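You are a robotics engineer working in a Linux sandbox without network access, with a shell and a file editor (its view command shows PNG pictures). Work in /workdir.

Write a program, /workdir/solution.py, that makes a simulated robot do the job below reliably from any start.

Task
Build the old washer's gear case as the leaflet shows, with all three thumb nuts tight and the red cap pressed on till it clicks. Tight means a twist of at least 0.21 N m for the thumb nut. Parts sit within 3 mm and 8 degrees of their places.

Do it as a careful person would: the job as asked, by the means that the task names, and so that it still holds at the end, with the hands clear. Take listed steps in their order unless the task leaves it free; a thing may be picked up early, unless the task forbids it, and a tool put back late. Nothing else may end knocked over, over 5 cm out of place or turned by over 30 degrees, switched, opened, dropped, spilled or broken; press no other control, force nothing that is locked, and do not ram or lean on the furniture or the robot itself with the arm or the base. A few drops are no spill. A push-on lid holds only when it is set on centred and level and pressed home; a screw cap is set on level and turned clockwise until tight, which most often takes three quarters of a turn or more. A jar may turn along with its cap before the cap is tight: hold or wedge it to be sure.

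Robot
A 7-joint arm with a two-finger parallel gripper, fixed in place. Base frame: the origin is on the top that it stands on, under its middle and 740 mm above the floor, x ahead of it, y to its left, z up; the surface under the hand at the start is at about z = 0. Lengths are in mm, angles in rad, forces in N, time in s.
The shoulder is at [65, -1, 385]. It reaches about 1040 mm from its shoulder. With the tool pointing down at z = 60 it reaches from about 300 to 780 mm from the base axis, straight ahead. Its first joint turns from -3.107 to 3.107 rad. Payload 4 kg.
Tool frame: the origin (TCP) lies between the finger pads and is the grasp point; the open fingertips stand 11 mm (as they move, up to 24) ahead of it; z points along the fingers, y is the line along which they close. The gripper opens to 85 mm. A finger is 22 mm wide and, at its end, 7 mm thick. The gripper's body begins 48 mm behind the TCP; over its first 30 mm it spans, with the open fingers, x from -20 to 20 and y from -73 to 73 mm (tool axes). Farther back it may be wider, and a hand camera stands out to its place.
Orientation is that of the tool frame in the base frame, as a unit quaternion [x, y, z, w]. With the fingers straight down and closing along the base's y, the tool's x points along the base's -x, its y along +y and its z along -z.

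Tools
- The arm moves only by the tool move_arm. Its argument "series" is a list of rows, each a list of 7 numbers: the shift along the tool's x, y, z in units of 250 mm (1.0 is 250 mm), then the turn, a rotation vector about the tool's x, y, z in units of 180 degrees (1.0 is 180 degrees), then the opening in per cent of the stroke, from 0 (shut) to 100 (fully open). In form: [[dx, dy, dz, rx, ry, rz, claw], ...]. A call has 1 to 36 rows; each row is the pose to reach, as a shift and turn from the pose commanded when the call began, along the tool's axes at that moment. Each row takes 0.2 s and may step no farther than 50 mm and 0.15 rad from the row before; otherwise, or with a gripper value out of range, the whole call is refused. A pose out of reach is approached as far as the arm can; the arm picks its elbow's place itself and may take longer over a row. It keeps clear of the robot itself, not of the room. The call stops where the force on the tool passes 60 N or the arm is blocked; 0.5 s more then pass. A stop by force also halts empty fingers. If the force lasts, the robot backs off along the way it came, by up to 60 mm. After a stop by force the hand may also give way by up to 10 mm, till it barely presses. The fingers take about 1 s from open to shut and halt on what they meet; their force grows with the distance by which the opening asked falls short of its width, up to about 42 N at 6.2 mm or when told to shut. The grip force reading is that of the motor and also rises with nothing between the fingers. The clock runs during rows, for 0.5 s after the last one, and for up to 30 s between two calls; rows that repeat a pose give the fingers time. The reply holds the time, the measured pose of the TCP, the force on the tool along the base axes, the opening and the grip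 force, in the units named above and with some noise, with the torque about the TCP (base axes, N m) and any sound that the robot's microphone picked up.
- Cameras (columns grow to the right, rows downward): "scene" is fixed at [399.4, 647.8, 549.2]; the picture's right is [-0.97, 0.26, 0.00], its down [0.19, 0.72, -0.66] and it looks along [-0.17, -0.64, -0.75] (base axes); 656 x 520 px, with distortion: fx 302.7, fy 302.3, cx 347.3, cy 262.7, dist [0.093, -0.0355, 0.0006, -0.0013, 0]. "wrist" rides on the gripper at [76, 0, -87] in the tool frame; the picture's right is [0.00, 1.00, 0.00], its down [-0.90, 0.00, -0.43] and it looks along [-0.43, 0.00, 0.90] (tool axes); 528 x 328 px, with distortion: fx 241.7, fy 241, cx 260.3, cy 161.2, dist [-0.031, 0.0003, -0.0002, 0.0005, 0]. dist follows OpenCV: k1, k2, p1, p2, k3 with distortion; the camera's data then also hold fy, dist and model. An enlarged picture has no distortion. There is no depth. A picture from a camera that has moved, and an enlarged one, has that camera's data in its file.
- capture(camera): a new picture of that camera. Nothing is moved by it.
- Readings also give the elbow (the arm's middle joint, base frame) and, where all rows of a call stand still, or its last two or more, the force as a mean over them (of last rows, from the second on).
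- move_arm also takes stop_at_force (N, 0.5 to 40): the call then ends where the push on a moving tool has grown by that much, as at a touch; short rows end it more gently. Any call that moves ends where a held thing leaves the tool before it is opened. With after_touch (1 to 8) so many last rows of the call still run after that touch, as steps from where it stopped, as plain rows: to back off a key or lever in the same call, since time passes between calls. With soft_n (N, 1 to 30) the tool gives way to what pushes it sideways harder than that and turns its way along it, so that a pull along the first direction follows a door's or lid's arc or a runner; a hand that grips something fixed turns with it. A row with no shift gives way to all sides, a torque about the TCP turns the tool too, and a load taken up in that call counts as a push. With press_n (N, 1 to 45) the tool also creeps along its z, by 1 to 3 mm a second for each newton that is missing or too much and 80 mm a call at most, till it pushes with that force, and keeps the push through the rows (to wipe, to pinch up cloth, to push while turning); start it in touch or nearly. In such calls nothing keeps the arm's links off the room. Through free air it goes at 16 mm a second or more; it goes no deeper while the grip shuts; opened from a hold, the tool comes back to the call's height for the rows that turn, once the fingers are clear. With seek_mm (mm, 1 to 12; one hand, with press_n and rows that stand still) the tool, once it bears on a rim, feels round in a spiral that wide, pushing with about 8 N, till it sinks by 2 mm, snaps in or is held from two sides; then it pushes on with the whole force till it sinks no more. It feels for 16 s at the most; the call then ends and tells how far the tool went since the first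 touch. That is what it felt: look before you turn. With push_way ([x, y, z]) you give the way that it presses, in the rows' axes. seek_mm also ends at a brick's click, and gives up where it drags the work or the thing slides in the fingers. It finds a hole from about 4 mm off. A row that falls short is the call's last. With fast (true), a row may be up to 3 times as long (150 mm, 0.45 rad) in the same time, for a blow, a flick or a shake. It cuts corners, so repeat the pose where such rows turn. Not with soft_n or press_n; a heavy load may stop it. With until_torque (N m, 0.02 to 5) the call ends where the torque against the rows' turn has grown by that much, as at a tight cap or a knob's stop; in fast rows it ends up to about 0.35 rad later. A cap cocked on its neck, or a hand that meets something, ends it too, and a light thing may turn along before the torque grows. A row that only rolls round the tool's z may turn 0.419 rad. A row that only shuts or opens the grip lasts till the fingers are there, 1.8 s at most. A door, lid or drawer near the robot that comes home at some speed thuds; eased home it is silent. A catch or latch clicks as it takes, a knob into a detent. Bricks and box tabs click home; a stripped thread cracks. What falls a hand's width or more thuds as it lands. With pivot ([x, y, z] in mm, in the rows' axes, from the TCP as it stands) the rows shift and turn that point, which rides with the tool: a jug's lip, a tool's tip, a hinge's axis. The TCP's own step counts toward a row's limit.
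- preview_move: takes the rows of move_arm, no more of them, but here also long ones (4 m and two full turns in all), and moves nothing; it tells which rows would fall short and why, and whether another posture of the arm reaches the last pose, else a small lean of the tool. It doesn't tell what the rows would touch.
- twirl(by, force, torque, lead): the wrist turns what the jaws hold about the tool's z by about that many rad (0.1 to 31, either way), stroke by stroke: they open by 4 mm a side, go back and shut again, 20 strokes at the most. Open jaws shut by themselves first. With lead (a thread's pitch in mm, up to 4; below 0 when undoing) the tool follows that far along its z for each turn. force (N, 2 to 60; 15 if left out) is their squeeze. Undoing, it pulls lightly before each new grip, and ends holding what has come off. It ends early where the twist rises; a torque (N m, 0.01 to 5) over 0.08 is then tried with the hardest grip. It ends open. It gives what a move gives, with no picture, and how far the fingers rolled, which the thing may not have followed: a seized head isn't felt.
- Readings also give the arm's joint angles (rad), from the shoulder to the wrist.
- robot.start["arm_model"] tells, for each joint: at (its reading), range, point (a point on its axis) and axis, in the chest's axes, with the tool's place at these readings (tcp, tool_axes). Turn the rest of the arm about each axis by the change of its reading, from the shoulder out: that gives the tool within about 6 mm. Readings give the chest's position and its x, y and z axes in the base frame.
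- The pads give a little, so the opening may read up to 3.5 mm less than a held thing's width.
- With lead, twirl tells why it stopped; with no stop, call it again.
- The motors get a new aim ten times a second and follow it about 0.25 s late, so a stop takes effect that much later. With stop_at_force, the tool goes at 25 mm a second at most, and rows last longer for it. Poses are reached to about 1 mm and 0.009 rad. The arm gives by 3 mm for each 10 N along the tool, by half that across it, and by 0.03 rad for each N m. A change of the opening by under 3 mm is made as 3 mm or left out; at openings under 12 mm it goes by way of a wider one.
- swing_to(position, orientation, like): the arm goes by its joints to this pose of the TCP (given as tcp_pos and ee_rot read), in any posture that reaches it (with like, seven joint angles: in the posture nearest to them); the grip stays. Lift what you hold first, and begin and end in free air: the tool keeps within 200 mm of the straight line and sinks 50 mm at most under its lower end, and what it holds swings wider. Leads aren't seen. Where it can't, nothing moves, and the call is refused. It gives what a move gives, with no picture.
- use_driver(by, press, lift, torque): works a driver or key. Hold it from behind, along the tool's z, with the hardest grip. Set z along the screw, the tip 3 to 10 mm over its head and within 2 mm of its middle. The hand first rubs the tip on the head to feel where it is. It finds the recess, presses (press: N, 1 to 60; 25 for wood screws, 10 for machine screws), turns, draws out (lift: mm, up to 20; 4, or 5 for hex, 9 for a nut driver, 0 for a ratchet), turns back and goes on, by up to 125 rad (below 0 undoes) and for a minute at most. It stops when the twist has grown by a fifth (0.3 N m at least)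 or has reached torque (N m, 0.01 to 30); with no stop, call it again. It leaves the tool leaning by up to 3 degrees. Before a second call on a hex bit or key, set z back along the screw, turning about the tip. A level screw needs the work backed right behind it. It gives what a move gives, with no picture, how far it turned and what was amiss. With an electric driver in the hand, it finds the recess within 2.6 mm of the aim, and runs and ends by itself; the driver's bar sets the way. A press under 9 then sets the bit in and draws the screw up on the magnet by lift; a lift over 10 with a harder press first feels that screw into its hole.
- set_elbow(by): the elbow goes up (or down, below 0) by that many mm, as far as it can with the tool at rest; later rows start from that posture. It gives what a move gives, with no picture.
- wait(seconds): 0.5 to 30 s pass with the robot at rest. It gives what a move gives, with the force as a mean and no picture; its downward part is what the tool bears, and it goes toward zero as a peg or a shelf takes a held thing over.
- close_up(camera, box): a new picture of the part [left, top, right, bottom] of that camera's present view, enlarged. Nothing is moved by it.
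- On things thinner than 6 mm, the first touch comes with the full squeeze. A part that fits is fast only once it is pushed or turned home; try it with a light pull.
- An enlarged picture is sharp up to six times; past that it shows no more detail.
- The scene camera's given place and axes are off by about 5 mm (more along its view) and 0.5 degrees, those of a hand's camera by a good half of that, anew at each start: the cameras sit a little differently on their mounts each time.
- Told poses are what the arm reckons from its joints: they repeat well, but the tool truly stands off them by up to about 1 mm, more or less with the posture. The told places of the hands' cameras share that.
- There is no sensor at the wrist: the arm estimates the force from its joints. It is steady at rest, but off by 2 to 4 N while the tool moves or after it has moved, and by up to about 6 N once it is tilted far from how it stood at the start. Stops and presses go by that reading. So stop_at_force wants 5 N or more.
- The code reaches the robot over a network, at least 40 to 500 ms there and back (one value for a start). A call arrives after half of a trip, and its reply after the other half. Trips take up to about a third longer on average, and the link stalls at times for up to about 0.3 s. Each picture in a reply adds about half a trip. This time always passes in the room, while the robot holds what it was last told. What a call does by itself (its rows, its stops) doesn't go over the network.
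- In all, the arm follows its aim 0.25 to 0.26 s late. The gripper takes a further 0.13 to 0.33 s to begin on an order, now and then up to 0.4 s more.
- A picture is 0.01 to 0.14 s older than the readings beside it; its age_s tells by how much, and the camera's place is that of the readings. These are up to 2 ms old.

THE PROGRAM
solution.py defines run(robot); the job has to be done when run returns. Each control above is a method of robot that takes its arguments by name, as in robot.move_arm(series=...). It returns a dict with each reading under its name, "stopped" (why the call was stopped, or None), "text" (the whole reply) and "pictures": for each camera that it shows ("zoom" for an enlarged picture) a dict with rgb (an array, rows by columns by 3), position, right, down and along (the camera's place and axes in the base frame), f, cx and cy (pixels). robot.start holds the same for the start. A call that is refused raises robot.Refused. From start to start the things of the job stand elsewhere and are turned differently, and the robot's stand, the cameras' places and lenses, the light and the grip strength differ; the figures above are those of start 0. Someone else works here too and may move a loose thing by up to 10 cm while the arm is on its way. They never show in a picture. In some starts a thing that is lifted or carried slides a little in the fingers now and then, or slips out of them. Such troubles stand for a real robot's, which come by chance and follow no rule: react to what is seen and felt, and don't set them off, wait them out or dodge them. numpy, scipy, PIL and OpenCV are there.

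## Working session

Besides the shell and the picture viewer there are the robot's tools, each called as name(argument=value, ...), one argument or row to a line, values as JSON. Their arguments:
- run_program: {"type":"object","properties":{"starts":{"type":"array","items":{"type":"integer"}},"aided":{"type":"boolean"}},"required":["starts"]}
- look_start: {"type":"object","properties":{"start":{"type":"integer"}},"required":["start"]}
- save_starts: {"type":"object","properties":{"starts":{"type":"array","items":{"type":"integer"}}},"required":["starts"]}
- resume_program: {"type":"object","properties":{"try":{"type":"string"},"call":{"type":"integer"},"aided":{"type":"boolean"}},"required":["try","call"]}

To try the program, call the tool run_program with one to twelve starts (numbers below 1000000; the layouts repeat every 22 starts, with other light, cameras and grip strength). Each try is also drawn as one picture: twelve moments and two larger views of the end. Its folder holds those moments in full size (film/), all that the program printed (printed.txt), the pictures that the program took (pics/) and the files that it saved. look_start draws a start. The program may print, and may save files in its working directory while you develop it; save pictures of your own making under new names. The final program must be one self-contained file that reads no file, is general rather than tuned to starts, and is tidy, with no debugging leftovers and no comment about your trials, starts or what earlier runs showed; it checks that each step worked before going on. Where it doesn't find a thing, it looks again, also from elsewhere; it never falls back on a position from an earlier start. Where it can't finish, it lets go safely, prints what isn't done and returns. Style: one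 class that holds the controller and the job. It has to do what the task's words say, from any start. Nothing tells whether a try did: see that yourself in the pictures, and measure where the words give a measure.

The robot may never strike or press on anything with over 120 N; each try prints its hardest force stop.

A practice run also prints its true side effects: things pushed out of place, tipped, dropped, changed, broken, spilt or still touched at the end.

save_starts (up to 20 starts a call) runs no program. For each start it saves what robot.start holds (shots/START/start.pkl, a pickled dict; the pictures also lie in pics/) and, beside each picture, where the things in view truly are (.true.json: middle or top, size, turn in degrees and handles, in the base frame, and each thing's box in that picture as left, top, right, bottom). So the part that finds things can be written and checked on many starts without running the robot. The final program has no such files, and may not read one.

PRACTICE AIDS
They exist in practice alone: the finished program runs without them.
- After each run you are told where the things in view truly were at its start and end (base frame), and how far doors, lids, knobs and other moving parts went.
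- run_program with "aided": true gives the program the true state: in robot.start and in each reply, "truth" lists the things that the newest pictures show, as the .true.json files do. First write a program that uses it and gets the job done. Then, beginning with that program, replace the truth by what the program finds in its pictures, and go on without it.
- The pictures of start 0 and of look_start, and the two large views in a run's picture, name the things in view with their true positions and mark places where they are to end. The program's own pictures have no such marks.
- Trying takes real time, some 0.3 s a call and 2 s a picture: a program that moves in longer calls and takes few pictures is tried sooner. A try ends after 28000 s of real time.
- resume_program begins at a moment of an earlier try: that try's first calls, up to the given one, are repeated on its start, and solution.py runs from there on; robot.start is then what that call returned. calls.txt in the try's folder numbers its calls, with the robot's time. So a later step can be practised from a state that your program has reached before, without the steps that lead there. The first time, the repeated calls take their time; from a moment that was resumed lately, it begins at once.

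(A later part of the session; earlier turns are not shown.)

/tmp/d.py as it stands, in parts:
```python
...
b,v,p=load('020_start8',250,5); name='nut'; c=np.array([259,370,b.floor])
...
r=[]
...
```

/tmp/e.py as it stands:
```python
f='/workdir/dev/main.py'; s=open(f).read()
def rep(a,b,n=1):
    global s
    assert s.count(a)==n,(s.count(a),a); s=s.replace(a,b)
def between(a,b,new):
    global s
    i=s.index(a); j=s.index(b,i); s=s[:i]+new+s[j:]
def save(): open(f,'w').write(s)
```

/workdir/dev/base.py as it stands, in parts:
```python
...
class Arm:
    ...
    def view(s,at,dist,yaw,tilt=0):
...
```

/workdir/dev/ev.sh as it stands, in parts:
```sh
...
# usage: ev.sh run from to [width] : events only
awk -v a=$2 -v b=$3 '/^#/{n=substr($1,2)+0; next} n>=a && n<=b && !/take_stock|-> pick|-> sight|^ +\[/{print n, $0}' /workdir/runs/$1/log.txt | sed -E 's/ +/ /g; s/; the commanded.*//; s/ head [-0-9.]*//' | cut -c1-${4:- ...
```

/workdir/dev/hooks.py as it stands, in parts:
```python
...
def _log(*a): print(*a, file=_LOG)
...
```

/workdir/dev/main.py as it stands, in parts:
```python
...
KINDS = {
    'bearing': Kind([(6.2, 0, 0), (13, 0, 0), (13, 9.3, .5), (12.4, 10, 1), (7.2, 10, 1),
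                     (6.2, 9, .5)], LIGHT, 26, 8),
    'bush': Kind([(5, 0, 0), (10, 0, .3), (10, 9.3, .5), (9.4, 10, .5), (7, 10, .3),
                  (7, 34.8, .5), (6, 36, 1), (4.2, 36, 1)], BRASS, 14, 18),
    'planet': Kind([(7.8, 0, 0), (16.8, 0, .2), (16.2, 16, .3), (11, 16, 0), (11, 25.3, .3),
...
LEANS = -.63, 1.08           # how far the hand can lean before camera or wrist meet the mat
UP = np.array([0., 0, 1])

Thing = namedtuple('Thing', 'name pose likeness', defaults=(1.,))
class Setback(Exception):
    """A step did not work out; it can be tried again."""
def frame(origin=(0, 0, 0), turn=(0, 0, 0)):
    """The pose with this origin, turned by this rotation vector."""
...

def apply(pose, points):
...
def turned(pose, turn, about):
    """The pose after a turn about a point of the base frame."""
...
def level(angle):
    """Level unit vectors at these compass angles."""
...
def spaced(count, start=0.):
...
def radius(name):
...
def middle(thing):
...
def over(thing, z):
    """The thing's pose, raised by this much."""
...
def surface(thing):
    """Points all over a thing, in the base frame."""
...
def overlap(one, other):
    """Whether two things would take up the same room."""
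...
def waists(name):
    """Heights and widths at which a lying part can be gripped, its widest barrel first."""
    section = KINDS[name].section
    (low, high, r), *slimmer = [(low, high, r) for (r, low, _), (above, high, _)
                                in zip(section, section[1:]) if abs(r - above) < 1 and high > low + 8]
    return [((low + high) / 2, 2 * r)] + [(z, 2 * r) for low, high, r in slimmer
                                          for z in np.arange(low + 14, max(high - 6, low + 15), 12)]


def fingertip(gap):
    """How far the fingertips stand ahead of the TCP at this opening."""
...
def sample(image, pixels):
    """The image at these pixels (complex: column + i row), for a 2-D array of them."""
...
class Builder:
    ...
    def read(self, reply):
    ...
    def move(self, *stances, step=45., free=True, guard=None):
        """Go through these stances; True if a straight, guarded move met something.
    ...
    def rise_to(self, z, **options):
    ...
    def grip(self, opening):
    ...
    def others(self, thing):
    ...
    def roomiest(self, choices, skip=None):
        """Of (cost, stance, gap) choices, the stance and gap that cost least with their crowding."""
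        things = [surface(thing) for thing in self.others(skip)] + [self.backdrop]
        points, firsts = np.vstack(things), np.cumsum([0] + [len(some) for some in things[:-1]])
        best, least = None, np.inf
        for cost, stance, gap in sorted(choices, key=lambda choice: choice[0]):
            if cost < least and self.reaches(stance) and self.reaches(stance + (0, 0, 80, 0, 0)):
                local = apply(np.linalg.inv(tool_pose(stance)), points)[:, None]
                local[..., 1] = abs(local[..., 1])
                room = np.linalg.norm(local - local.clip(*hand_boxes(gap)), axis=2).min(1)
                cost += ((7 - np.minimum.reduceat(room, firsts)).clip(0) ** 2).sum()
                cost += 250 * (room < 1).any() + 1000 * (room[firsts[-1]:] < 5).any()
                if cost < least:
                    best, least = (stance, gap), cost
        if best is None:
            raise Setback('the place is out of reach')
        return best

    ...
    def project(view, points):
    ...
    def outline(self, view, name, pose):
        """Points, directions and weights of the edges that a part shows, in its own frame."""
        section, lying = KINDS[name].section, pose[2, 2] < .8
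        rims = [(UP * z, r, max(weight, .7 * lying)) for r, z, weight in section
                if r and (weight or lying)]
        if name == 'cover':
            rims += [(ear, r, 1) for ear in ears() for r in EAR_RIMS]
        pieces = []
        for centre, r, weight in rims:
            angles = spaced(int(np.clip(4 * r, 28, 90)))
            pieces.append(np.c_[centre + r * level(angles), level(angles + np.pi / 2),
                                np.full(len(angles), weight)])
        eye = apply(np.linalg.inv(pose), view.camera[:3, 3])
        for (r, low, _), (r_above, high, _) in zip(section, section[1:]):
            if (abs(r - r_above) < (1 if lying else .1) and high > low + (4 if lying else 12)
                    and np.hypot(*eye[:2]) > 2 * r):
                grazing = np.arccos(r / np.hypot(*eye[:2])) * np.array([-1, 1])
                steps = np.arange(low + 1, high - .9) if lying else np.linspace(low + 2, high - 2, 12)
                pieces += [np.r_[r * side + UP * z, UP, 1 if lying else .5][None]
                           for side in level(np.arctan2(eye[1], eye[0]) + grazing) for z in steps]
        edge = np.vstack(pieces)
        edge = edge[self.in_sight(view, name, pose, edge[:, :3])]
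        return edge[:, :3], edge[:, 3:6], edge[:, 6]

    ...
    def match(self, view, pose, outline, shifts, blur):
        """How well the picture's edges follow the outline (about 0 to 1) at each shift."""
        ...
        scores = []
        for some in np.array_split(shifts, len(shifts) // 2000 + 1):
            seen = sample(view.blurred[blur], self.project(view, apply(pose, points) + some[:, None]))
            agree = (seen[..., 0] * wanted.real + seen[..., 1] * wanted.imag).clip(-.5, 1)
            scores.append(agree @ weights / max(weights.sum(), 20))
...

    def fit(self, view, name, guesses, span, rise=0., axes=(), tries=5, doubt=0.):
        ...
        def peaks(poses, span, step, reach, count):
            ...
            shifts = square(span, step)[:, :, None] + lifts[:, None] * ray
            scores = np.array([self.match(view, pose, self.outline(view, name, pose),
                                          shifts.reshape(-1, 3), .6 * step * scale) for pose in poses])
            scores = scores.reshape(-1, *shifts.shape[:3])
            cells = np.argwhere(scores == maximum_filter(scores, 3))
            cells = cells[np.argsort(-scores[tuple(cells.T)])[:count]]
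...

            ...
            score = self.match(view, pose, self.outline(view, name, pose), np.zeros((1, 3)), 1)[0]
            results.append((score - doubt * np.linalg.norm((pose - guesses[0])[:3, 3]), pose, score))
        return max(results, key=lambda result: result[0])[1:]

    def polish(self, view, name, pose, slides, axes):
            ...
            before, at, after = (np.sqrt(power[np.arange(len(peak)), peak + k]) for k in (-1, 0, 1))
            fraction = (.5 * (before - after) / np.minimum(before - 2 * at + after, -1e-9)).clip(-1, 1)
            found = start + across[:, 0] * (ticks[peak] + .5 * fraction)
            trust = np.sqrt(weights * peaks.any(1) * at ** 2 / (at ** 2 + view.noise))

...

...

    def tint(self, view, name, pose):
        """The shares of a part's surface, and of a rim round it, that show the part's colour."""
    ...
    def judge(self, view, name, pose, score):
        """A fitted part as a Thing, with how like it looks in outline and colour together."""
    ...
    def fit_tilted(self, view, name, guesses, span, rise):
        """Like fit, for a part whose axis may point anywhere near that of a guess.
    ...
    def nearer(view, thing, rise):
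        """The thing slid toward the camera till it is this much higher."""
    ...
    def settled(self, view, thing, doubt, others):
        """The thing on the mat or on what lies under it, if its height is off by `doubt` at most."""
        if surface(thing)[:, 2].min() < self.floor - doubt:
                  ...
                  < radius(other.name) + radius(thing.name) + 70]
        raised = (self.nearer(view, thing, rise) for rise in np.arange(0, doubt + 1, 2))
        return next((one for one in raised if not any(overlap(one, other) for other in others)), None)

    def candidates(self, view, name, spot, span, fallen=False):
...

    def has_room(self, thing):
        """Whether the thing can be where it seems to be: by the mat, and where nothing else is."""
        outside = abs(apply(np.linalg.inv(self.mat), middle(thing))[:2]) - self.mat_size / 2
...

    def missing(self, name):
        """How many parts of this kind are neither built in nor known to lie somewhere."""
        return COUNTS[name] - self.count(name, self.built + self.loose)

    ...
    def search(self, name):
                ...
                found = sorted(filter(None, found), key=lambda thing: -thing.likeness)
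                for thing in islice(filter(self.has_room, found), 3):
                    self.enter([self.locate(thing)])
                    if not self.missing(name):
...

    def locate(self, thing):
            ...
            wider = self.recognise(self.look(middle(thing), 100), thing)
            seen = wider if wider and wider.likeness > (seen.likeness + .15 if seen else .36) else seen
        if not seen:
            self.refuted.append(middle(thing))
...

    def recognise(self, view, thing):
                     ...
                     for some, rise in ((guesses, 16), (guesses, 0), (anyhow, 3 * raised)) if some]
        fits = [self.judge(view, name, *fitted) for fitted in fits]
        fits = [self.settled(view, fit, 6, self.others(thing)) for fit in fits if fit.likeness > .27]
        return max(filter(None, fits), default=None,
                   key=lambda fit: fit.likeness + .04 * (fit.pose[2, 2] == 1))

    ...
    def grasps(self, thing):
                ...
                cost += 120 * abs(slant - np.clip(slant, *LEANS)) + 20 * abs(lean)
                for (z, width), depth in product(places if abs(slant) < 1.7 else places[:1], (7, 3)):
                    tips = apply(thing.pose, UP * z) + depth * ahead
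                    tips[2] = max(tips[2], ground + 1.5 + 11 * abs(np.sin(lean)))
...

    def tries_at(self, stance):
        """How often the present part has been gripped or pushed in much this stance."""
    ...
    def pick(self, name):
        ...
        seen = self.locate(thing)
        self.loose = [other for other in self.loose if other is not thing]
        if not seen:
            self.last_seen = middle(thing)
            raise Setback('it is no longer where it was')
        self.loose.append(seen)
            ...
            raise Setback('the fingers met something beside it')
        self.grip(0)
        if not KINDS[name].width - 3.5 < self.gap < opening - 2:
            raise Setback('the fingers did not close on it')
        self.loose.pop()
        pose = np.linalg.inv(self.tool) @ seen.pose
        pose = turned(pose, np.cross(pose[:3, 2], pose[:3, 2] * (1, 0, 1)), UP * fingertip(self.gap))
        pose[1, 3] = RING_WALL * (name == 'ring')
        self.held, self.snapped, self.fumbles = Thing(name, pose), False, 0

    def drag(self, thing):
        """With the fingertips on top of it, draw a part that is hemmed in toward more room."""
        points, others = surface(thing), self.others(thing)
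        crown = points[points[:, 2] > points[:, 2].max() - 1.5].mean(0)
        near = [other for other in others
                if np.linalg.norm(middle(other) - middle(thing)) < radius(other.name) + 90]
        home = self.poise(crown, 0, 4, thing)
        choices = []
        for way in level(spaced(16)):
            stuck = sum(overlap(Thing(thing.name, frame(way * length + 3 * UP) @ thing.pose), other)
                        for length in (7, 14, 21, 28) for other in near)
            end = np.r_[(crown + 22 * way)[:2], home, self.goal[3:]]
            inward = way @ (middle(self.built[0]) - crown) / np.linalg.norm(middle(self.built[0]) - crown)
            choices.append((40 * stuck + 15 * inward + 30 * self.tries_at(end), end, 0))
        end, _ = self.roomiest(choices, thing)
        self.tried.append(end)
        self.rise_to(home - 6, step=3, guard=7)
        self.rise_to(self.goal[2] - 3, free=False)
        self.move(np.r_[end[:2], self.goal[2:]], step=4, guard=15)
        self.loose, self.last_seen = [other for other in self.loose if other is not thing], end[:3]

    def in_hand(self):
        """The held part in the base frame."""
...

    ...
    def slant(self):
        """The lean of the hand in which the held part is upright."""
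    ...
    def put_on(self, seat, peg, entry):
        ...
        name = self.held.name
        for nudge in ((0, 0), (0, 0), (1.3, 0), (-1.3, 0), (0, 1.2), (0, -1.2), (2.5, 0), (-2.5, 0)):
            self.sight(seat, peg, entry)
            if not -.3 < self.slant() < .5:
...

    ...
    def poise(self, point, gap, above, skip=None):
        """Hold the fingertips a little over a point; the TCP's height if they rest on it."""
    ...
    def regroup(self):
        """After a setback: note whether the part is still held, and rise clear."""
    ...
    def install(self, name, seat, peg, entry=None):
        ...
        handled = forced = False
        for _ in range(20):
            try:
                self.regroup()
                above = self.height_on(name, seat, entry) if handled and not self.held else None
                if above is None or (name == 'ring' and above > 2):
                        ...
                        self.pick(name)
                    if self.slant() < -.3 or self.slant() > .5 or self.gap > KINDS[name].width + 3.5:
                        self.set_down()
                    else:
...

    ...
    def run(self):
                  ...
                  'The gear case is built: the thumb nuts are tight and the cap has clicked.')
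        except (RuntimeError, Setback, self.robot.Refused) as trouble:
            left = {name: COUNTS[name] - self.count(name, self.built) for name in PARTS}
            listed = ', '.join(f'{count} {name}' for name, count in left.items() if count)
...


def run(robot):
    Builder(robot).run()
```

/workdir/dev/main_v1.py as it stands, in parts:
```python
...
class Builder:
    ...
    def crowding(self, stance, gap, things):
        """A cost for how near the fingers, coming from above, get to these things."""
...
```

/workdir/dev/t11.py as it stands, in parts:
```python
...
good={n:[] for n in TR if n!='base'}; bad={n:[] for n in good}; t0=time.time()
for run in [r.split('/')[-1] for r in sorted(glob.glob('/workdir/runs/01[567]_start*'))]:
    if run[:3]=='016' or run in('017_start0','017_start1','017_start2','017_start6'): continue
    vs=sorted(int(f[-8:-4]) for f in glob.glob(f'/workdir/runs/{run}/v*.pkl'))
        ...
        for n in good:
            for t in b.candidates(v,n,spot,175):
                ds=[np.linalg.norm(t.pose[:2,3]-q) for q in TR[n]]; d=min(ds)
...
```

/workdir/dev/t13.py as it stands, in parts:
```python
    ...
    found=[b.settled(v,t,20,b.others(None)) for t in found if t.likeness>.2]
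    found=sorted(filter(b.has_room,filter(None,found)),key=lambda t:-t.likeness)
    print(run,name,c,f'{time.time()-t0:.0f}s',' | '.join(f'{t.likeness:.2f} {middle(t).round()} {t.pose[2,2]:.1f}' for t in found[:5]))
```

View /tmp/a.png

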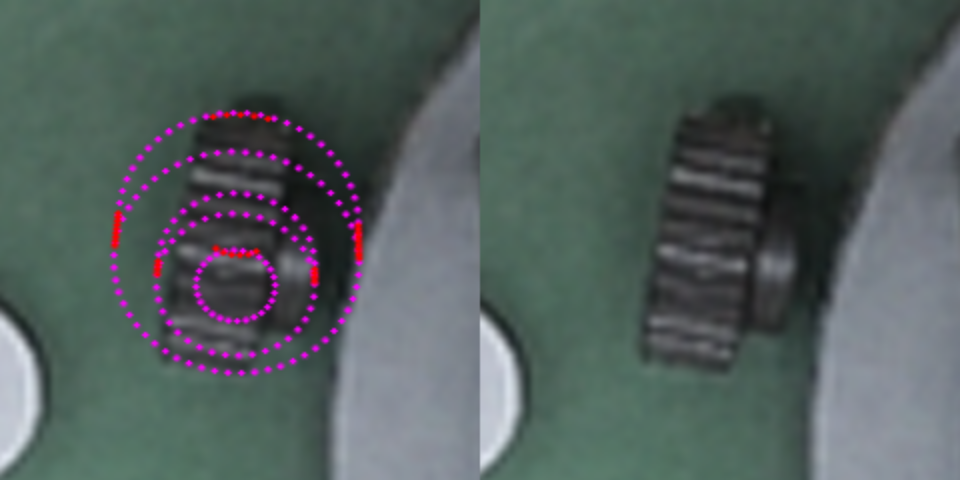

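```bash
cd /workdir && cat >> /tmp/d.py <<'E'
print()
r.sort(key=lambda x:-x[0]*(1+x[3][0]-x[3][1])/2)
for x in r[:6]: print(x[:4])
print()
for i,x in enumerate(r):
    if abs(x[1][0])>.93: print(i,x[:4]); q=b.fit_tilted(v,name,[x[4]],4,0); t=b.judge(v,name,*q); print('   ',t.likeness,q[1],middle(t),t.pose[:3,2],b.tint(v,name,t.pose))
E
python /tmp/d.py | tail -n +9 | sed 's/np.float64//g'
```

```text
((0.38095309828414614), [0.0, 0.3, 0.96], [0.0, 0.0, 0.0], ((0.7747502918348901), (0.23076923076923078)))
((0.3942460975993791), [0.53, 0.49, 0.7], [-2.5, 0.0, 0.0], ((0.7068594626967263), (0.25)))
((0.38604288501119577), [-0.23, 0.47, 0.85], [2.5, 0.0, 0.0], ((0.7813556227317843), (0.3076923076923077)))
((0.35700734335699), [0.41, 0.33, 0.85], [-2.5, 0.0, 0.0], ((0.7675274562533385), (0.19230769230769232)))
((0.3806891175183172), [-0.51, 0.12, 0.85], [5.0, 2.5, 0.0], ((0.8702531900170513), (0.4230769230769231)))
((0.40776826039002423), [0.0, -0.71, -0.7], [0.0, 2.5, 0.0], ((0.581730243910357), (0.23076923076923078)))

19 ((0.29697518507556653), [-0.97, 0.12, -0.23], [2.5, 0.0, 0.0], ((0.8618023217292312), (0.2)))
    0.23487552387124297 0.2684637921105231 [258.64 369.47  21.93] [-0.98  0.2  -0.02] ((0.9283457428264228), (0.17857142857142858))
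63 ((0.22045889126961066), [-0.97, -0.12, -0.23], [0.0, 0.0, 0.0], ((0.8893807310876759), (0.0)))
    0.237939873895351 0.2719290209288571 [258.62 369.4   21.75] [-0.98  0.19 -0.02] ((0.9285859954800599), (0.17857142857142858))
96 ((0.2337199100996925), [-0.99, 0.12, 0.02], [-2.5, 0.0, 0.0], ((0.8766107695005879), (0.2857142857142857)))
    0.22964492913642406 0.2651853691505931 [258.63 369.44  21.89] [-0.98  0.19 -0.01] ((0.9105291898309772), (0.17857142857142858))
108 ((0.23727629054023613), [0.96, 0.12, 0.27], [0.0, 0.0, 0.0], ((0.7422160655080582), (0.23333333333333334)))
    0.15903803502120153 0.21626558345490882 [259.49 369.59  21.86] [0.95 0.12 0.27] ((0.7707660135331781), (0.3))
126 ((0.18373850987517046), [0.96, -0.12, 0.27], [-2.5, 0.0, 0.0], ((0.8087534997422952), (0.06666666666666667)))
    0.21533433142520356 0.28342975031789513 [254.15 370.06  21.39] [ 0.98 -0.19  0.02] ((0.7694899701508703), (0.25))
140 ((0.39001541261137646), [0.99, -0.12, 0.02], [5.0, -7.5, 0.0], ((0.5897349460003384), (0.8214285714285714)))
    0.06115116821890723 0.14156045898320455 [263.23 363.25  22.09] [ 0.98 -0.2   0.02] ((0.6853868922498189), (0.8214285714285714))
146 ((0.18457884488489448), [-0.96, 0.12, 0.27], [-2.5, 0.0, 0.0], ((0.7304576413261643), (0.16666666666666666)))
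    0.24422842536094536 0.2817462013778791 [258.83 369.38  21.77] [-0.98  0.18 -0.04] ((0.912248221135423), (0.17857142857142858))
154 ((0.16165280197170323), [0.97, 0.12, -0.23], [-2.5, 2.5, 0.0], ((0.81518160292656), (0.13333333333333333)))
    0.13542074605950272 0.19010892588610198 [258.22 371.72  23.1 ] [ 0.85  0.15 -0.5 ] ((0.7579981188325261), (0.3333333333333333))
160 ((0.20141228269909323), [0.99, 0.12, 0.02], [0.0, -5.0, 0.0], ((0.7708653278789075), (0.4666666666666667)))
    0.06456892237597232 0.14864368946812742 [263.21 363.19  21.97] [ 0.98 -0.2   0.02] ((0.6902030563328546), (0.8214285714285714))
172 ((0.17725907579673714), [0.97, -0.12, -0.23], [-7.5, 0.0, 0.0], ((0.6403409090493325), (0.3)))
    0.21235029682144557 0.27942441224470893 [254.18 370.09  21.4 ] [ 0.98 -0.19  0.02] ((0.7699122733448036), (0.25))
173 ((0.1928319723292613), [-0.96, -0.12, 0.27], [-5.0, 0.0, 0.0], ((0.5937061610689428), (0.36666666666666664)))
    0.21995150578830666 0.25365168439971036 [258.65 369.46  21.9 ] [-0.98  0.19 -0.02] ((0.9128513038172151), (0.17857142857142858))
186 ((0.17207630394842832), [-0.99, -0.12, 0.02], [2.5, -7.5, 0.0], ((0.6887517076636209), (0.5333333333333333)))
    0.11420597524994158 0.173272375847911 [261.04 363.27  21.69] [-0.99 -0.14  0.02] ((0.6848915099640812), (0.36666666666666664))
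```

```bash
cd /workdir && python - <<'E'
exec(open('/tmp/e.py').read())
rep('''                for thing in islice(filter(self.has_room, found), 3):
''','''                for thing in islice(filter(self.is_borne, filter(self.has_room, found)), 3):
''')
rep('''    def missing(self, name):
''','''    def is_borne(self, thing):
        """Whether the mat or some known thing lies close enough under the thing to bear it."""
        return surface(thing)[:, 2].min() < self.floor + 24 or any(
            overlap(Thing(thing.name, over(thing, -drop)), other)
            for drop in (8, 16, 24) for other in self.built + self.loose)

    def missing(self, name):
''')
rep('''        self.grip(0)
        if not KINDS[name].width - 3.5 < self.gap < opening - 2:
''','''        self.grip(0)
        if self.gap < 3:
            self.refuted.append(middle(seen))
            self.forget(seen)
            raise Setback('the fingers closed on nothing')
        if not KINDS[name].width - 3.5 < self.gap < opening - 2:
''')
rep('''        self.loose = [other for other in self.loose if other is not thing]
        if not seen:
            self.last_seen = middle(thing)
            raise''','''        self.forget(thing)
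        if not seen:
            raise''')
rep('''        self.loose.pop()
        pose = np.linalg.inv(self.tool) @ seen.pose
        pose = turned(pose, np.cross(pose[:3, 2], pose[:3, 2] * (1, 0, 1)), UP * fingertip(self.gap))
''','''        self.forget(seen)
        pose = np.linalg.inv(self.tool) @ seen.pose
        squaring = np.cross(pose[:3, 2], pose[:3, 2] * (1, 0, 1))
        pose = turned(pose, squaring, UP * fingertip(self.gap))
''')
rep('''    def has_room(self, thing):
''','''    def forget(self, thing):
        """Strike a part from the loose ones; a search for it would begin where it was."""
        self.loose = [other for other in self.loose if other is not thing]
        self.last_seen = middle(thing)

    def has_room(self, thing):
''')
between("    def drag(self, thing):","    def in_hand(self):",'''    def drag(self, thing):
        """With the fingertips on top of it, draw a part that is hemmed in toward more room."""
        points, outward = surface(thing), middle(thing) - middle(self.built[0])
        crown = points[points[:, 2] > points[:, 2].max() - 1.5].mean(0)
        near = [other for other in self.others(thing)
                if np.linalg.norm(middle(other) - middle(thing)) < radius(other.name) + 90]
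        home, choices = self.poise(crown, 0, 4, thing), []
        for way in level(spaced(16)):
            steps = [Thing(thing.name, frame(way * length + 3 * UP) @ thing.pose)
                     for length in (7, 14, 21, 28)]
            stuck = sum(overlap(step, other) for step in steps for other in near)
            end = np.r_[(crown + 22 * way)[:2], home, self.goal[3:]]
            cost = 40 * stuck - 15 * way @ outward / np.linalg.norm(outward)
            choices.append((cost + 30 * self.tries_at(end), end, 0))
        end, _ = self.roomiest(choices, thing)
        self.tried.append(end)
        self.rise_to(home - 6, step=3, guard=7)
        self.rise_to(self.goal[2] - 3, free=False)
        self.move(np.r_[end[:2], self.goal[2:]], step=4, guard=15)
        self.forget(thing)

''')
rep('''    (low, high, r), *slimmer = [(low, high, r) for (r, low, _), (above, high, _)
                                in zip(section, section[1:]) if abs(r - above) < 1 and high > low + 8]
''','''    (low, high, r), *slimmer = [
        (low, high, r) for (r, low, _), (r_above, high, _) in zip(section, section[1:])
        if abs(r - r_above) < 1 and high > low + 8]
''')
rep('"""Of (cost, stance, gap) choices, the stance and gap that cost least with their crowding."""','"""Of (cost, stance, gap) choices, the stance and gap that cost least, crowding included."""'.replace('choices, the stance and gap that cost least, crowding included','choices, the cheapest stance and gap, crowding included'))
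rep('''                steps = np.arange(low + 1, high - .9) if lying else np.linspace(low + 2, high - 2, 12)
''','''                steps = (np.arange(low + 1, high - .9) if lying
                         else np.linspace(low + 2, high - 2, 12))
''')
rep('''            seen = sample(view.blurred[blur], self.project(view, apply(pose, points) + some[:, None]))
''','''            pixels = self.project(view, apply(pose, points) + some[:, None])
            seen = sample(view.blurred[blur], pixels)
''')
rep('''            scores = np.array([self.match(view, pose, self.outline(view, name, pose),
                                          shifts.reshape(-1, 3), .6 * step * scale) for pose in poses])
            scores = scores.reshape(-1, *shifts.shape[:3])
''','''            scores = [self.match(view, pose, self.outline(view, name, pose),
                                 shifts.reshape(-1, 3), .6 * step * scale) for pose in poses]
            scores = np.reshape(scores, (-1, *shifts.shape[:3]))
''')
rep('''            results.append((score - doubt * np.linalg.norm((pose - guesses[0])[:3, 3]), pose, score))
''','''            strayed = np.linalg.norm((pose - guesses[0])[:3, 3])
            results.append((score - doubt * strayed, pose, score))
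''')
rep('''            fraction = (.5 * (before - after) / np.minimum(before - 2 * at + after, -1e-9)).clip(-1, 1)
            found = start + across[:, 0] * (ticks[peak] + .5 * fraction)
''','''            fraction = .5 * (before - after) / np.minimum(before - 2 * at + after, -1e-9)
            found = start + across[:, 0] * (ticks[peak] + .5 * fraction.clip(-1, 1))
''')
rep('"""The thing on the mat or on what lies under it, if its height is off by `doubt` at most."""','"""The thing on the mat or on what lies under it; None if that is over `doubt` away."""')
rep('''        raised = (self.nearer(view, thing, rise) for rise in np.arange(0, doubt + 1, 2))
        return next((one for one in raised if not any(overlap(one, other) for other in others)), None)
''','''        for rise in range(0, doubt + 1, 2):
            raised = self.nearer(view, thing, rise)
            if not any(overlap(raised, other) for other in others):
                return raised
        return None
''')
rep('''            seen = wider if wider and wider.likeness > (seen.likeness + .15 if seen else .36) else seen
''','''            if wider and wider.likeness > (seen.likeness + .15 if seen else .36):
                seen = wider
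''')
rep('''        fits = [self.judge(view, name, *fitted) for fitted in fits]
        fits = [self.settled(view, fit, 6, self.others(thing)) for fit in fits if fit.likeness > .27]
''','''        fits = [self.judge(view, name, *fitted) for fitted in fits]
        fits = [self.settled(view, fit, 6, self.others(thing))
                for fit in fits if fit.likeness > .27]
''')
rep('''                for (z, width), depth in product(places if abs(slant) < 1.7 else places[:1], (7, 3)):
''','''                within_reach = places if abs(slant) < 1.7 else places[:1]
                for (z, width), depth in product(within_reach, (7, 3)):
''')
rep('''        for nudge in ((0, 0), (0, 0), (1.3, 0), (-1.3, 0), (0, 1.2), (0, -1.2), (2.5, 0), (-2.5, 0)):
''','''        for nudge in NUDGES:
''')
rep('''UP = np.array([0., 0, 1])
''','''NUDGES = (0, 0), (0, 0), (1.3, 0), (-1.3, 0), (0, 1.2), (0, -1.2), (2.5, 0), (-2.5, 0)
UP = np.array([0., 0, 1])
''')
rep('''                    if self.slant() < -.3 or self.slant() > .5 or self.gap > KINDS[name].width + 3.5:
''','''                    if not -.3 < self.slant() < .5 or self.gap > KINDS[name].width + 3.5:
''')
rep("for _ in range(20):\n            try:\n                self.regroup()\n                above","for _ in range(30):\n            try:\n                self.regroup()\n                above")
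rep("except (RuntimeError, Setback, self.robot.Refused) as trouble:\n            left","except Exception as trouble:\n            left")
save()
h=open('/workdir/dev/hooks.py').read()
h=h.replace("def run(robot):\n","_bld = Builder.build\ndef _bld2(self):\n    try: _bld(self)\n    except Exception: _log(_tb.format_exc()); raise\nBuilder.build = _bld2\n\ndef run(robot):\n")
open('/workdir/dev/hooks.py','w').write(h)
t=open('/workdir/dev/t13.py').read().replace("filter(b.has_room,filter(None,found))","filter(b.is_borne,filter(b.has_room,filter(None,found)))")
open('/workdir/dev/t13.py','w').write(t)
E
awk 'length>100{print FILENAME": "FNR": "$0}' dev/main.py; python dev/t13.py
```

```text
020_start8 nut (259, 370, 22) 17s 0.33 [394. 307.  44.] 0.5 | 0.30 [380. 296.  44.] 0.5 | 0.30 [295. 302.  34.] 0.3 | 0.29 [399. 363.  72.] -0.4 | 0.27 [307. 291.  34.] 0.3
020_start1 planet (322, 350, 38) 12s 0.41 [325. 363.  48.] -0.3 | 0.32 [326. 417.  39.] 0.2 | 0.31 [282. 348.  59.] 0.2 | 0.29 [284. 340.  59.] 0.2 | 0.29 [188. 287.  28.] -0.8
020_start4 bush (372, 322, 31) 4s 0.37 [373. 326.  38.] -0.8 | 0.36 [373. 326.  38.] -0.8 | 0.31 [372. 321.  38.] -0.9 | 0.25 [374. 313.  34.] 0.2 | 0.22 [362. 338.  51.] -0.1
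019_start0 sun None 33s 0.27 [360. 339.  98.] 0.8 | 0.26 [359. 320.  82.] 0.8 | 0.25 [336. 327. 106.] 0.7 | 0.25 [336. 327. 106.] 0.7 | 0.23 [331. 389.  98.] 0.9
```

```bash
cd /workdir && sed -i 's/for t in b.candidates(v,n,spot,175):/b.built=[];b.loose=[];b.refuted=[]\n            for t in b.candidates(v,n,spot,175):/' dev/t11.py && sed -i "s#01\[567\]_start\*#0[12][0579]_start*#; s/if run\[:3\]=='016' or/if run[:3] in('016','010') or/" dev/t11.py && timeout 560 python dev/t11.py
```

```text
92.13704705238342
bearing [(0.57, 'start16', 1), (0.61, 'start9', 1), (0.62, 'start10', 1)] med 0.69 
     BAD [(0.2, '015_start6', 787, 218), (0.18, '019_start3', 790, 221), (0.16, '019_start4', 767, 224)]
bush [(0.46, 'start2', 2), (0.47, 'start12', 2), (0.48, 'start2', 2)] med 0.67 
     BAD [(0.06, '017_start7', 769, 289), (0.05, '020_start14', 747, 272), (0.05, '017_start7', 745, 273)]
planet [(0.31, 'start14', 1), (0.36, 'start14', 3), (0.38, 'start9', 1)] med 0.5 
     BAD [(0.18, '015_start1', 781, 231), (0.17, '020_start8', 781, 231), (0.16, '015_start6', 778, 228)]
sun [(0.51, 'start14', 0), (0.51, 'start2', 0), (0.52, 'start8', 0)] med 0.56 
     BAD [(0.07, '020_start2', 186, 463), (0.07, '017_start7', 268, 395), (0.07, '015_start3', 506, 353)]
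ring [(0.5, 'start14', 0), (0.51, 'start16', 0), (0.57, 'start12', 0)] med 0.64 
     BAD []
cover [(0.47, 'start12', 0), (0.47, 'start16', 0), (0.48, 'start0', 0)] med 0.5 
     BAD []
nut [(0.55, 'start16', 2), (0.6, 'start0', 2), (0.6, 'start7', 2)] med 0.8 
     BAD [(0.09, '015_start6', 520, 314)]
seal [(0.76, 'start0', 0), (0.76, 'start12', 0), (0.77, 'start10', 0)] med 0.8 
     BAD []
pulley [(0.76, 'start0', 0), (0.76, 'start0', 0), (0.77, 'start10', 0)] med 0.79 
     BAD [(0.14, '020_start8', 774, 249), (0.14, '019_start8', 773, 249), (0.14, '017_start8', 773, 248)]
cap [(0.64, 'start16', 0), (0.65, 'start0', 0), (0.68, 'start0', 0)] med 0.71 
     BAD []
```

```bash
cd /workdir && cat > /tmp/m.py <<'E'
import re,glob,sys,collections,numpy as np
D=collections.defaultdict(list)
for f in sorted(sum([glob.glob(f'/workdir/runs/{p}_start*/log.txt') for p in sys.argv[1:]],[])):
    run=f.split('/')[-2]
    for l in open(f):
        m=re.match(r'  -> locate (\w+) \S+ \S+ => \w+ \S+ ([0-9.]+)$',l.strip('\n'))
        if m: D['locate',m[1]].append((float(m[2]),run))
        m=re.match(r'   fit (measure_held|height_on|sight) ([a-z ]+) \[.*score ([0-9.]+) tint \[([0-9.]+), ([0-9.]+)\]',l)
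        if m: D[m[1],m[2]].append((float(m[3]),run))
        if m and m[1]=='height_on' and float(m[3])>.35: D['tint_on',m[2]].append((float(m[4]),run))
for k in sorted(D): v=sorted(D[k]); print(k,len(v),'med %.2f'%np.median([x[0] for x in v]),' '.join(f'{a:.2f}@{r[1:3]}/{r[9:]}' for a,r in v[:6]))
E
python /tmp/m.py 015 017 020; grep -E "fit recognise planet" runs/020_start14/log.txt | cut -c1-150
```

```text
('height_on', 'bearing') 88 med 0.67 0.07@15/1 0.07@15/1 0.08@15/1 0.08@15/1 0.08@15/1 0.08@15/1
('height_on', 'bush') 130 med 0.16 0.09@15/6 0.09@15/6 0.10@15/6 0.10@15/6 0.10@15/6 0.10@15/6
('height_on', 'cap') 36 med 0.40 0.00@20/0 0.01@20/1 0.01@20/1 0.02@20/0 0.02@20/0 0.02@20/0
('height_on', 'cover') 13 med 0.61 0.16@20/14 0.16@20/14 0.18@20/14 0.18@20/14 0.55@20/16 0.60@15/4
('height_on', 'nut') 48 med 0.64 0.10@17/2 0.13@17/2 0.13@17/2 0.17@17/2 0.50@15/3 0.51@15/0
('height_on', 'planet') 51 med 0.49 0.16@15/2 0.34@15/2 0.34@20/14 0.39@20/14 0.40@15/0 0.40@20/14
('height_on', 'pulley') 6 med 0.75 0.66@20/14 0.73@20/16 0.75@15/0 0.75@15/4 0.75@20/15 0.78@15/3
('height_on', 'ring') 9 med 0.68 0.52@20/16 0.63@15/0 0.65@17/0 0.66@15/3 0.68@17/2 0.72@15/4
('height_on', 'seal') 13 med 0.68 0.62@20/14 0.63@20/16 0.63@20/16 0.64@15/0 0.64@15/3 0.66@15/4
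('height_on', 'sun') 36 med 0.18 0.11@20/1 0.12@20/2 0.13@20/8 0.14@20/0 0.14@20/4 0.15@20/1
('locate', 'bearing') 11 med 0.73 0.72@20/14 0.72@20/2 0.72@20/8 0.73@20/0 0.73@20/14 0.73@20/16
('locate', 'bush') 24 med 0.80 0.73@20/0 0.74@20/0 0.74@20/8 0.74@20/8 0.75@20/2 0.76@20/2
('locate', 'cap') 11 med 0.85 0.55@20/0 0.56@20/1 0.80@20/15 0.82@20/1 0.82@20/14 0.85@20/16
('locate', 'cover') 3 med 0.66 0.65@20/16 0.66@20/15 0.71@20/14
('locate', 'nut') 36 med 0.39 0.28@20/4 0.29@20/4 0.29@20/4 0.29@20/4 0.30@20/4 0.30@20/4
('locate', 'planet') 21 med 0.42 0.34@20/0 0.36@20/14 0.37@20/16 0.37@20/2 0.38@20/16 0.38@20/16
('locate', 'pulley') 3 med 0.79 0.78@20/16 0.79@20/15 0.84@20/14
('locate', 'ring') 3 med 0.54 0.37@20/16 0.54@20/14 0.66@20/15
('locate', 'seal') 3 med 0.78 0.74@20/14 0.78@20/16 0.79@20/15
('locate', 'sun') 13 med 0.43 0.31@20/14 0.38@20/8 0.40@20/16 0.40@20/2 0.41@20/1 0.42@20/0
('measure_held', 'bearing') 24 med 0.78 0.73@20/14 0.75@17/10 0.75@20/8 0.76@15/0 0.76@20/14 0.77@15/3
('measure_held', 'bush') 47 med 0.78 0.60@20/4 0.70@15/0 0.71@20/0 0.72@17/10 0.73@15/0 0.73@15/0
('measure_held', 'cap') 35 med 0.47 0.12@20/1 0.31@20/1 0.39@20/0 0.40@20/0 0.40@20/0 0.41@20/0
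('measure_held', 'cover') 14 med 0.63 0.35@20/14 0.35@20/14 0.36@20/14 0.36@20/14 0.37@20/14 0.62@15/0
('measure_held', 'nut') 33 med 0.63 0.31@20/8 0.33@17/2 0.33@20/8 0.49@17/2 0.56@20/15 0.57@15/4
('measure_held', 'planet') 43 med 0.64 0.35@20/1 0.38@20/1 0.42@20/8 0.43@20/8 0.53@20/8 0.55@15/4
('measure_held', 'pulley') 11 med 0.74 0.60@15/4 0.66@20/15 0.67@20/14 0.71@15/0 0.72@17/6 0.74@17/6
('measure_held', 'ring') 14 med 0.49 0.47@17/2 0.47@17/2 0.47@20/14 0.47@20/14 0.48@17/0 0.48@17/0
('measure_held', 'seal') 6 med 0.69 0.69@15/0 0.69@15/4 0.69@20/14 0.70@20/15 0.71@20/16 0.72@15/3
('measure_held', 'sun') 45 med 0.39 0.31@15/0 0.31@15/4 0.33@15/1 0.34@15/1 0.34@15/4 0.34@20/4
('sight', 'bush tip') 39 med 0.80 0.16@15/3 0.18@15/3 0.20@20/8 0.58@20/16 0.64@15/0 0.65@20/16
('sight', 'pin tip') 76 med 0.72 0.38@17/2 0.43@17/2 0.46@20/16 0.48@17/0 0.53@17/8 0.54@20/16
('sight', 'post tip') 37 med 0.81 0.65@20/8 0.67@17/8 0.76@20/0 0.77@15/0 0.77@15/1 0.77@15/2
('sight', 'sun tip') 37 med 0.68 0.54@20/2 0.55@15/0 0.55@20/16 0.56@20/0 0.58@15/3 0.58@20/14
('tint_on', 'bearing') 62 med 0.75 0.27@20/16 0.50@20/16 0.52@17/8 0.58@20/8 0.63@20/2 0.66@15/2
('tint_on', 'bush') 46 med 0.70 0.38@15/3 0.50@15/2 0.50@15/3 0.51@15/2 0.54@15/2 0.56@17/8
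('tint_on', 'cap') 18 med 0.96 0.93@20/1 0.94@15/4 0.94@20/15 0.94@20/2 0.95@15/0 0.95@15/3
('tint_on', 'cover') 9 med 1.00 1.00@15/0 1.00@15/3 1.00@15/4 1.00@17/0 1.00@17/1 1.00@17/2
('tint_on', 'nut') 44 med 0.93 0.76@17/2 0.81@17/2 0.82@20/14 0.84@15/0 0.84@20/14 0.84@20/16
('tint_on', 'planet') 48 med 0.72 0.33@20/14 0.39@20/14 0.42@20/14 0.44@20/14 0.55@20/8 0.55@20/8
('tint_on', 'pulley') 6 med 1.00 0.98@20/16 1.00@15/0 1.00@15/3 1.00@15/4 1.00@20/14 1.00@20/15
('tint_on', 'ring') 9 med 1.00 0.99@17/2 0.99@20/14 1.00@15/0 1.00@15/3 1.00@15/4 1.00@17/0
('tint_on', 'seal') 13 med 0.93 0.57@20/14 0.81@15/4 0.83@15/0 0.84@20/15 0.87@15/3 0.91@20/16
('tint_on', 'sun') 12 med 1.00 0.75@20/14 0.83@20/16 0.98@15/4 0.98@20/4 1.00@15/0 1.00@15/1
   fit recognise planet [215.45, 464.19, 7.87] axis [0.0, 0.0] head 0.0 score 0.52 tint [0.66, 0.0] d=[0.1, 1.0, 0.7]
   fit recognise planet [153.6, 464.23, 7.85] axis [0.0, 0.0] head 0.0 score 0.51 tint [0.67, 0.25] d=[0.2, 0.9, 0.7]
   fit recognise planet [91.7, 464.21, 7.76] axis [0.0, 0.0] head 0.0 score 0.51 tint [0.6, 0.0] d=[0.4, 0.7, 0.6]
   fit recognise planet [29.92, 464.37, 7.99] axis [0.0, 0.0] head 0.0 score 0.52 tint [0.61, 0.0] d=[0.5, 0.7, 0.8]
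```

```bash
cd /workdir && grep -H -E "fit height_on sun" runs/0{15,17,19,20}*/log.txt | awk '{for(i=1;i<=NF;i++) if($i=="score") s=$(i+1); if (s>.24) print}' | sed -E 's#runs/##; s#/log.txt: +fit height_on##; s/ head [-0-9.]*//' | cut -c1-150; echo; grep -H -E "fit recognise (sun|ring|nut)" runs/020_start1[456]/log.txt runs/020_start[028]/log.txt | awk '{for(i=1;i<=NF;i++) if($i=="score") s=$(i+1); print}' | grep -E "\[(48[456]|61[456]|58[456]|63[456]|68[456])\.[0-9]*, (3[34]|29|47)" | sed -E 's#runs/##; s#/log.txt: +fit recognise##; s/ head [-0-9.]*//; s/ axis [^]]*\]//' | cut -c1-150; grep -n -B2 "fit height_on bearing.*tint \[0.27" runs/020_start16/log.txt | cut -c1-200;  grep -n -B1 -E "fit height_on planet" runs/020_start14/log.txt | cut -c1-140
```

```text
015_start0 sun [350.83, 344.08, 28.9] axis [-0.001, -0.003] score 0.43 tint [1.0, 0.93] d=[0.3, -1.4, -2.6]
015_start1 sun [350.5, 343.3, 28.51] axis [-0.002, -0.003] score 0.40 tint [1.0, 1.0] d=[0.2, -1.3, -3.2]
015_start3 sun [350.55, 345.01, 31.52] axis [0.004, 0.003] score 0.50 tint [1.0, 1.0] d=[-0.4, 0.1, -0.1]
015_start4 sun [350.82, 344.42, 29.24] axis [-0.003, -0.001] score 0.41 tint [0.98, 0.89] d=[0.4, -1.0, -2.4]
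019_start0 sun [350.97, 342.98, 26.89] axis [-0.0, -0.007] score 0.45 tint [1.0, 1.0] d=[0.2, -1.8, -4.6]
019_start2 sun [350.71, 343.99, 29.9] axis [-0.003, -0.0] score 0.50 tint [1.0, 1.0] d=[0.4, -0.7, -2.1]
019_start3 sun [350.77, 343.89, 31.23] axis [-0.003, 0.008] score 0.45 tint [1.0, 1.0] d=[0.2, -1.0, -0.4]
020_start0 sun [350.44, 343.31, 27.51] axis [-0.001, -0.007] score 0.46 tint [1.0, 0.96] d=[0.0, -2.0, -4.0]
020_start1 sun [350.71, 344.68, 29.81] axis [-0.001, 0.001] score 0.47 tint [1.0, 1.0] d=[0.3, -0.8, -1.8]
020_start14 sun [350.86, 343.87, 28.13] axis [-0.002, 0.0] score 0.39 tint [0.75, 0.54] d=[0.1, -0.8, -3.0]
020_start15 sun [350.04, 343.68, 27.77] axis [-0.002, -0.005] score 0.38 tint [1.0, 0.93] d=[-0.1, -1.1, -3.2]
020_start16 sun [350.78, 344.18, 30.15] axis [-0.001, -0.002] score 0.49 tint [0.83, 0.71] d=[-0.1, -1.0, -1.4]
020_start2 sun [351.15, 344.18, 30.81] axis [-0.004, 0.001] score 0.48 tint [1.0, 1.0] d=[0.5, -1.0, -1.3]
020_start4 sun [350.79, 344.22, 30.02] axis [-0.0, 0.003] score 0.44 tint [0.98, 1.0] d=[0.3, -1.4, -1.5]
020_start8 sun [351.11, 344.82, 31.85] axis [-0.006, 0.001] score 0.39 tint [1.0, 0.93] d=[0.9, 0.1, 0.3]

020_start14 sun [485.29, 339.47, 7.51] score 0.40 tint [0.55, 0.0] d=[0.2, 0.2, 0.3]
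020_start14 sun [485.19, 339.29, 6.77] score 0.54 tint [0.63, 0.0] d=[0.1, 0.0, -0.4]
020_start14 ring [615.0, 297.7, 7.27] score 0.68 tint [0.59, 0.0] d=[0.3, 0.6, 0.1]
020_start14 nut [585.34, 471.4, 7.74] score 0.51 tint [0.75, 0.0] d=[0.3, 0.7, 0.6]
020_start14 nut [635.46, 471.35, 6.9] score 0.61 tint [0.79, 0.0] d=[0.5, 0.7, -0.3]
020_start14 nut [685.22, 471.32, 7.09] score 0.66 tint [0.81, 0.0] d=[0.2, 0.4, -0.1]
020_start15 sun [484.55, 337.93, 4.53] score 0.46 tint [0.87, 0.0] d=[-0.1, -1.8, -2.5]
020_start15 ring [614.48, 297.8, 6.82] score 0.71 tint [0.99, 0.12] d=[-0.2, -0.3, -0.2]
020_start15 nut [584.7, 471.56, 6.49] score 0.62 tint [0.81, 0.08] d=[0.3, -0.1, -0.5]
020_start15 nut [634.56, 471.81, 6.98] score 0.64 tint [0.85, 0.0] d=[0.2, 0.0, -0.0]
020_start15 nut [684.53, 471.72, 6.81] score 0.66 tint [0.89, 0.04] d=[0.5, -0.2, -0.2]
020_start16 sun [484.96, 340.22, 8.48] score 0.47 tint [0.76, 0.07] d=[-1.0, 0.6, 0.9]
020_start16 ring [615.22, 297.92, 7.73] score 0.51 tint [0.52, 0.04] d=[-0.5, -0.1, 0.2]
020_start16 nut [585.63, 471.67, 7.47] score 0.58 tint [0.79, 0.0] d=[0.4, 0.5, -0.1]
020_start16 nut [635.52, 471.72, 7.44] score 0.46 tint [0.8, 0.0] d=[0.3, 0.3, -0.1]
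020_start16 nut [685.37, 471.72, 7.7] score 0.50 tint [0.84, 0.0] d=[-0.1, -0.1, 0.1]
020_start0 sun [485.52, 338.36, 5.62] score 0.49 tint [0.82, 0.11] d=[0.3, -1.3, -1.9]
020_start0 nut [585.25, 471.68, 7.79] score 0.69 tint [0.8, 0.0] d=[0.3, 0.4, 0.3]
020_start2 sun [485.54, 338.47, 6.06] score 0.51 tint [0.65, 0.07] d=[-0.8, -0.6, -2.0]
020_start2 sun [485.87, 338.2, 5.97] score 0.53 tint [0.69, 0.0] d=[-0.6, -1.4, -2.1]
020_start2 nut [585.66, 471.71, 8.43] score 0.70 tint [0.79, 0.0] d=[-0.1, 0.9, 0.3]
020_start8 sun [485.01, 340.22, 8.76] score 0.39 tint [0.67, 0.04] d=[0.3, 0.4, 1.2]
020_start8 sun [484.84, 340.48, 9.07] score 0.58 tint [0.82, 0.04] d=[0.2, 0.6, 1.5]
020_start8 nut [585.17, 471.76, 8.1] score 0.46 tint [0.89, 0.0] d=[0.2, 0.6, 0.5]
78-#58 t=95 r=1 move_arm[3] travel<height_on  p=[350.4, 345.1, 129.3] F=[-1.6, 0.3, -0.1] T=[0.06, -0.23, -0.1] gap=21.1 gf=0.1 j7=1.47 
79-#59 t=95 close_up look<height_on {'box': [216, 124, 304, 179]}
80:   fit height_on bearing [350.78, 345.41, 21.35] axis [0.002, -0.002] head 0.0 score 0.64 tint [0.27, 0.0] d=[0.3, 0.5, -0.2]
236-#147 t=244 close_up look<height_on {'box': [189, 125, 326, 210]}
237:   fit height_on planet [351.97, 374.56, 49.8] axis [0.038, -0.012] head 0.0 score 0.39 tint [0.66, 0.0] d=[1.6, -1.5, 18.6]
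--
250-#158 t=257 close_up look<height_on {'box': [185, 129, 330, 219]}
251:   fit height_on planet [350.47, 375.53, 31.43] axis [0.0, 0.006] head -0.0 score 0.50 tint [0.72, 0.29] d=[0.1, -0.6, 0.2]
--
280-#176 t=284 close_up look<height_on {'box': [185, 130, 330, 220]}
281:   fit height_on planet [318.83, 344.46, 34.07] axis [-0.006, 0.024] head 0.0 score 0.49 tint [0.68, 0.04] d=[0.0, -0.2, 2.9]
--
293-#186 t=296 close_up look<height_on {'box': [184, 129, 330, 220]}
294:   fit height_on planet [318.71, 344.35, 31.07] axis [0.006, 0.009] head -0.0 score 0.51 tint [0.62, 0.04] d=[-0.1, -0.3, -0.1]
--
323-#204 t=323 close_up look<height_on {'box': [190, 126, 326, 210]}
324:   fit height_on planet [352.54, 310.28, 48.58] axis [0.027, -0.011] head 0.0 score 0.34 tint [0.32, 0.18] d=[1.8, -2.6, 17.4]
325:   fit height_on planet [350.89, 313.22, 50.98] axis [0.106, -0.088] head 0.2 score 0.56 tint [0.33, 0.13] d=[0.2, 0.3, 19.8]
--
340-#217 t=341 close_up look<height_on {'box': [189, 126, 326, 211]}
341:   fit height_on planet [351.49, 313.25, 31.6] axis [-0.006, 0.004] head 0.0 score 0.50 tint [0.42, 0.04] d=[0.8, 0.4, 0.4]
--
369-#234 t=368 close_up look<height_on {'box': [188, 125, 325, 211]}
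370:   fit height_on planet [383.15, 342.96, 50.39] axis [0.002, -0.054] head 0.0 score 0.40 tint [0.39, 0.03] d=[0.9, -1.7, 19.2]
--
384-#246 t=382 close_up look<height_on {'box': [188, 126, 324, 210]}
385:   fit height_on planet [382.14, 344.37, 31.85] axis [-0.003, 0.005] head 0.0 score 0.47 tint [0.44, 0.04] d=[-0.1, -0.3, 0.7]
```

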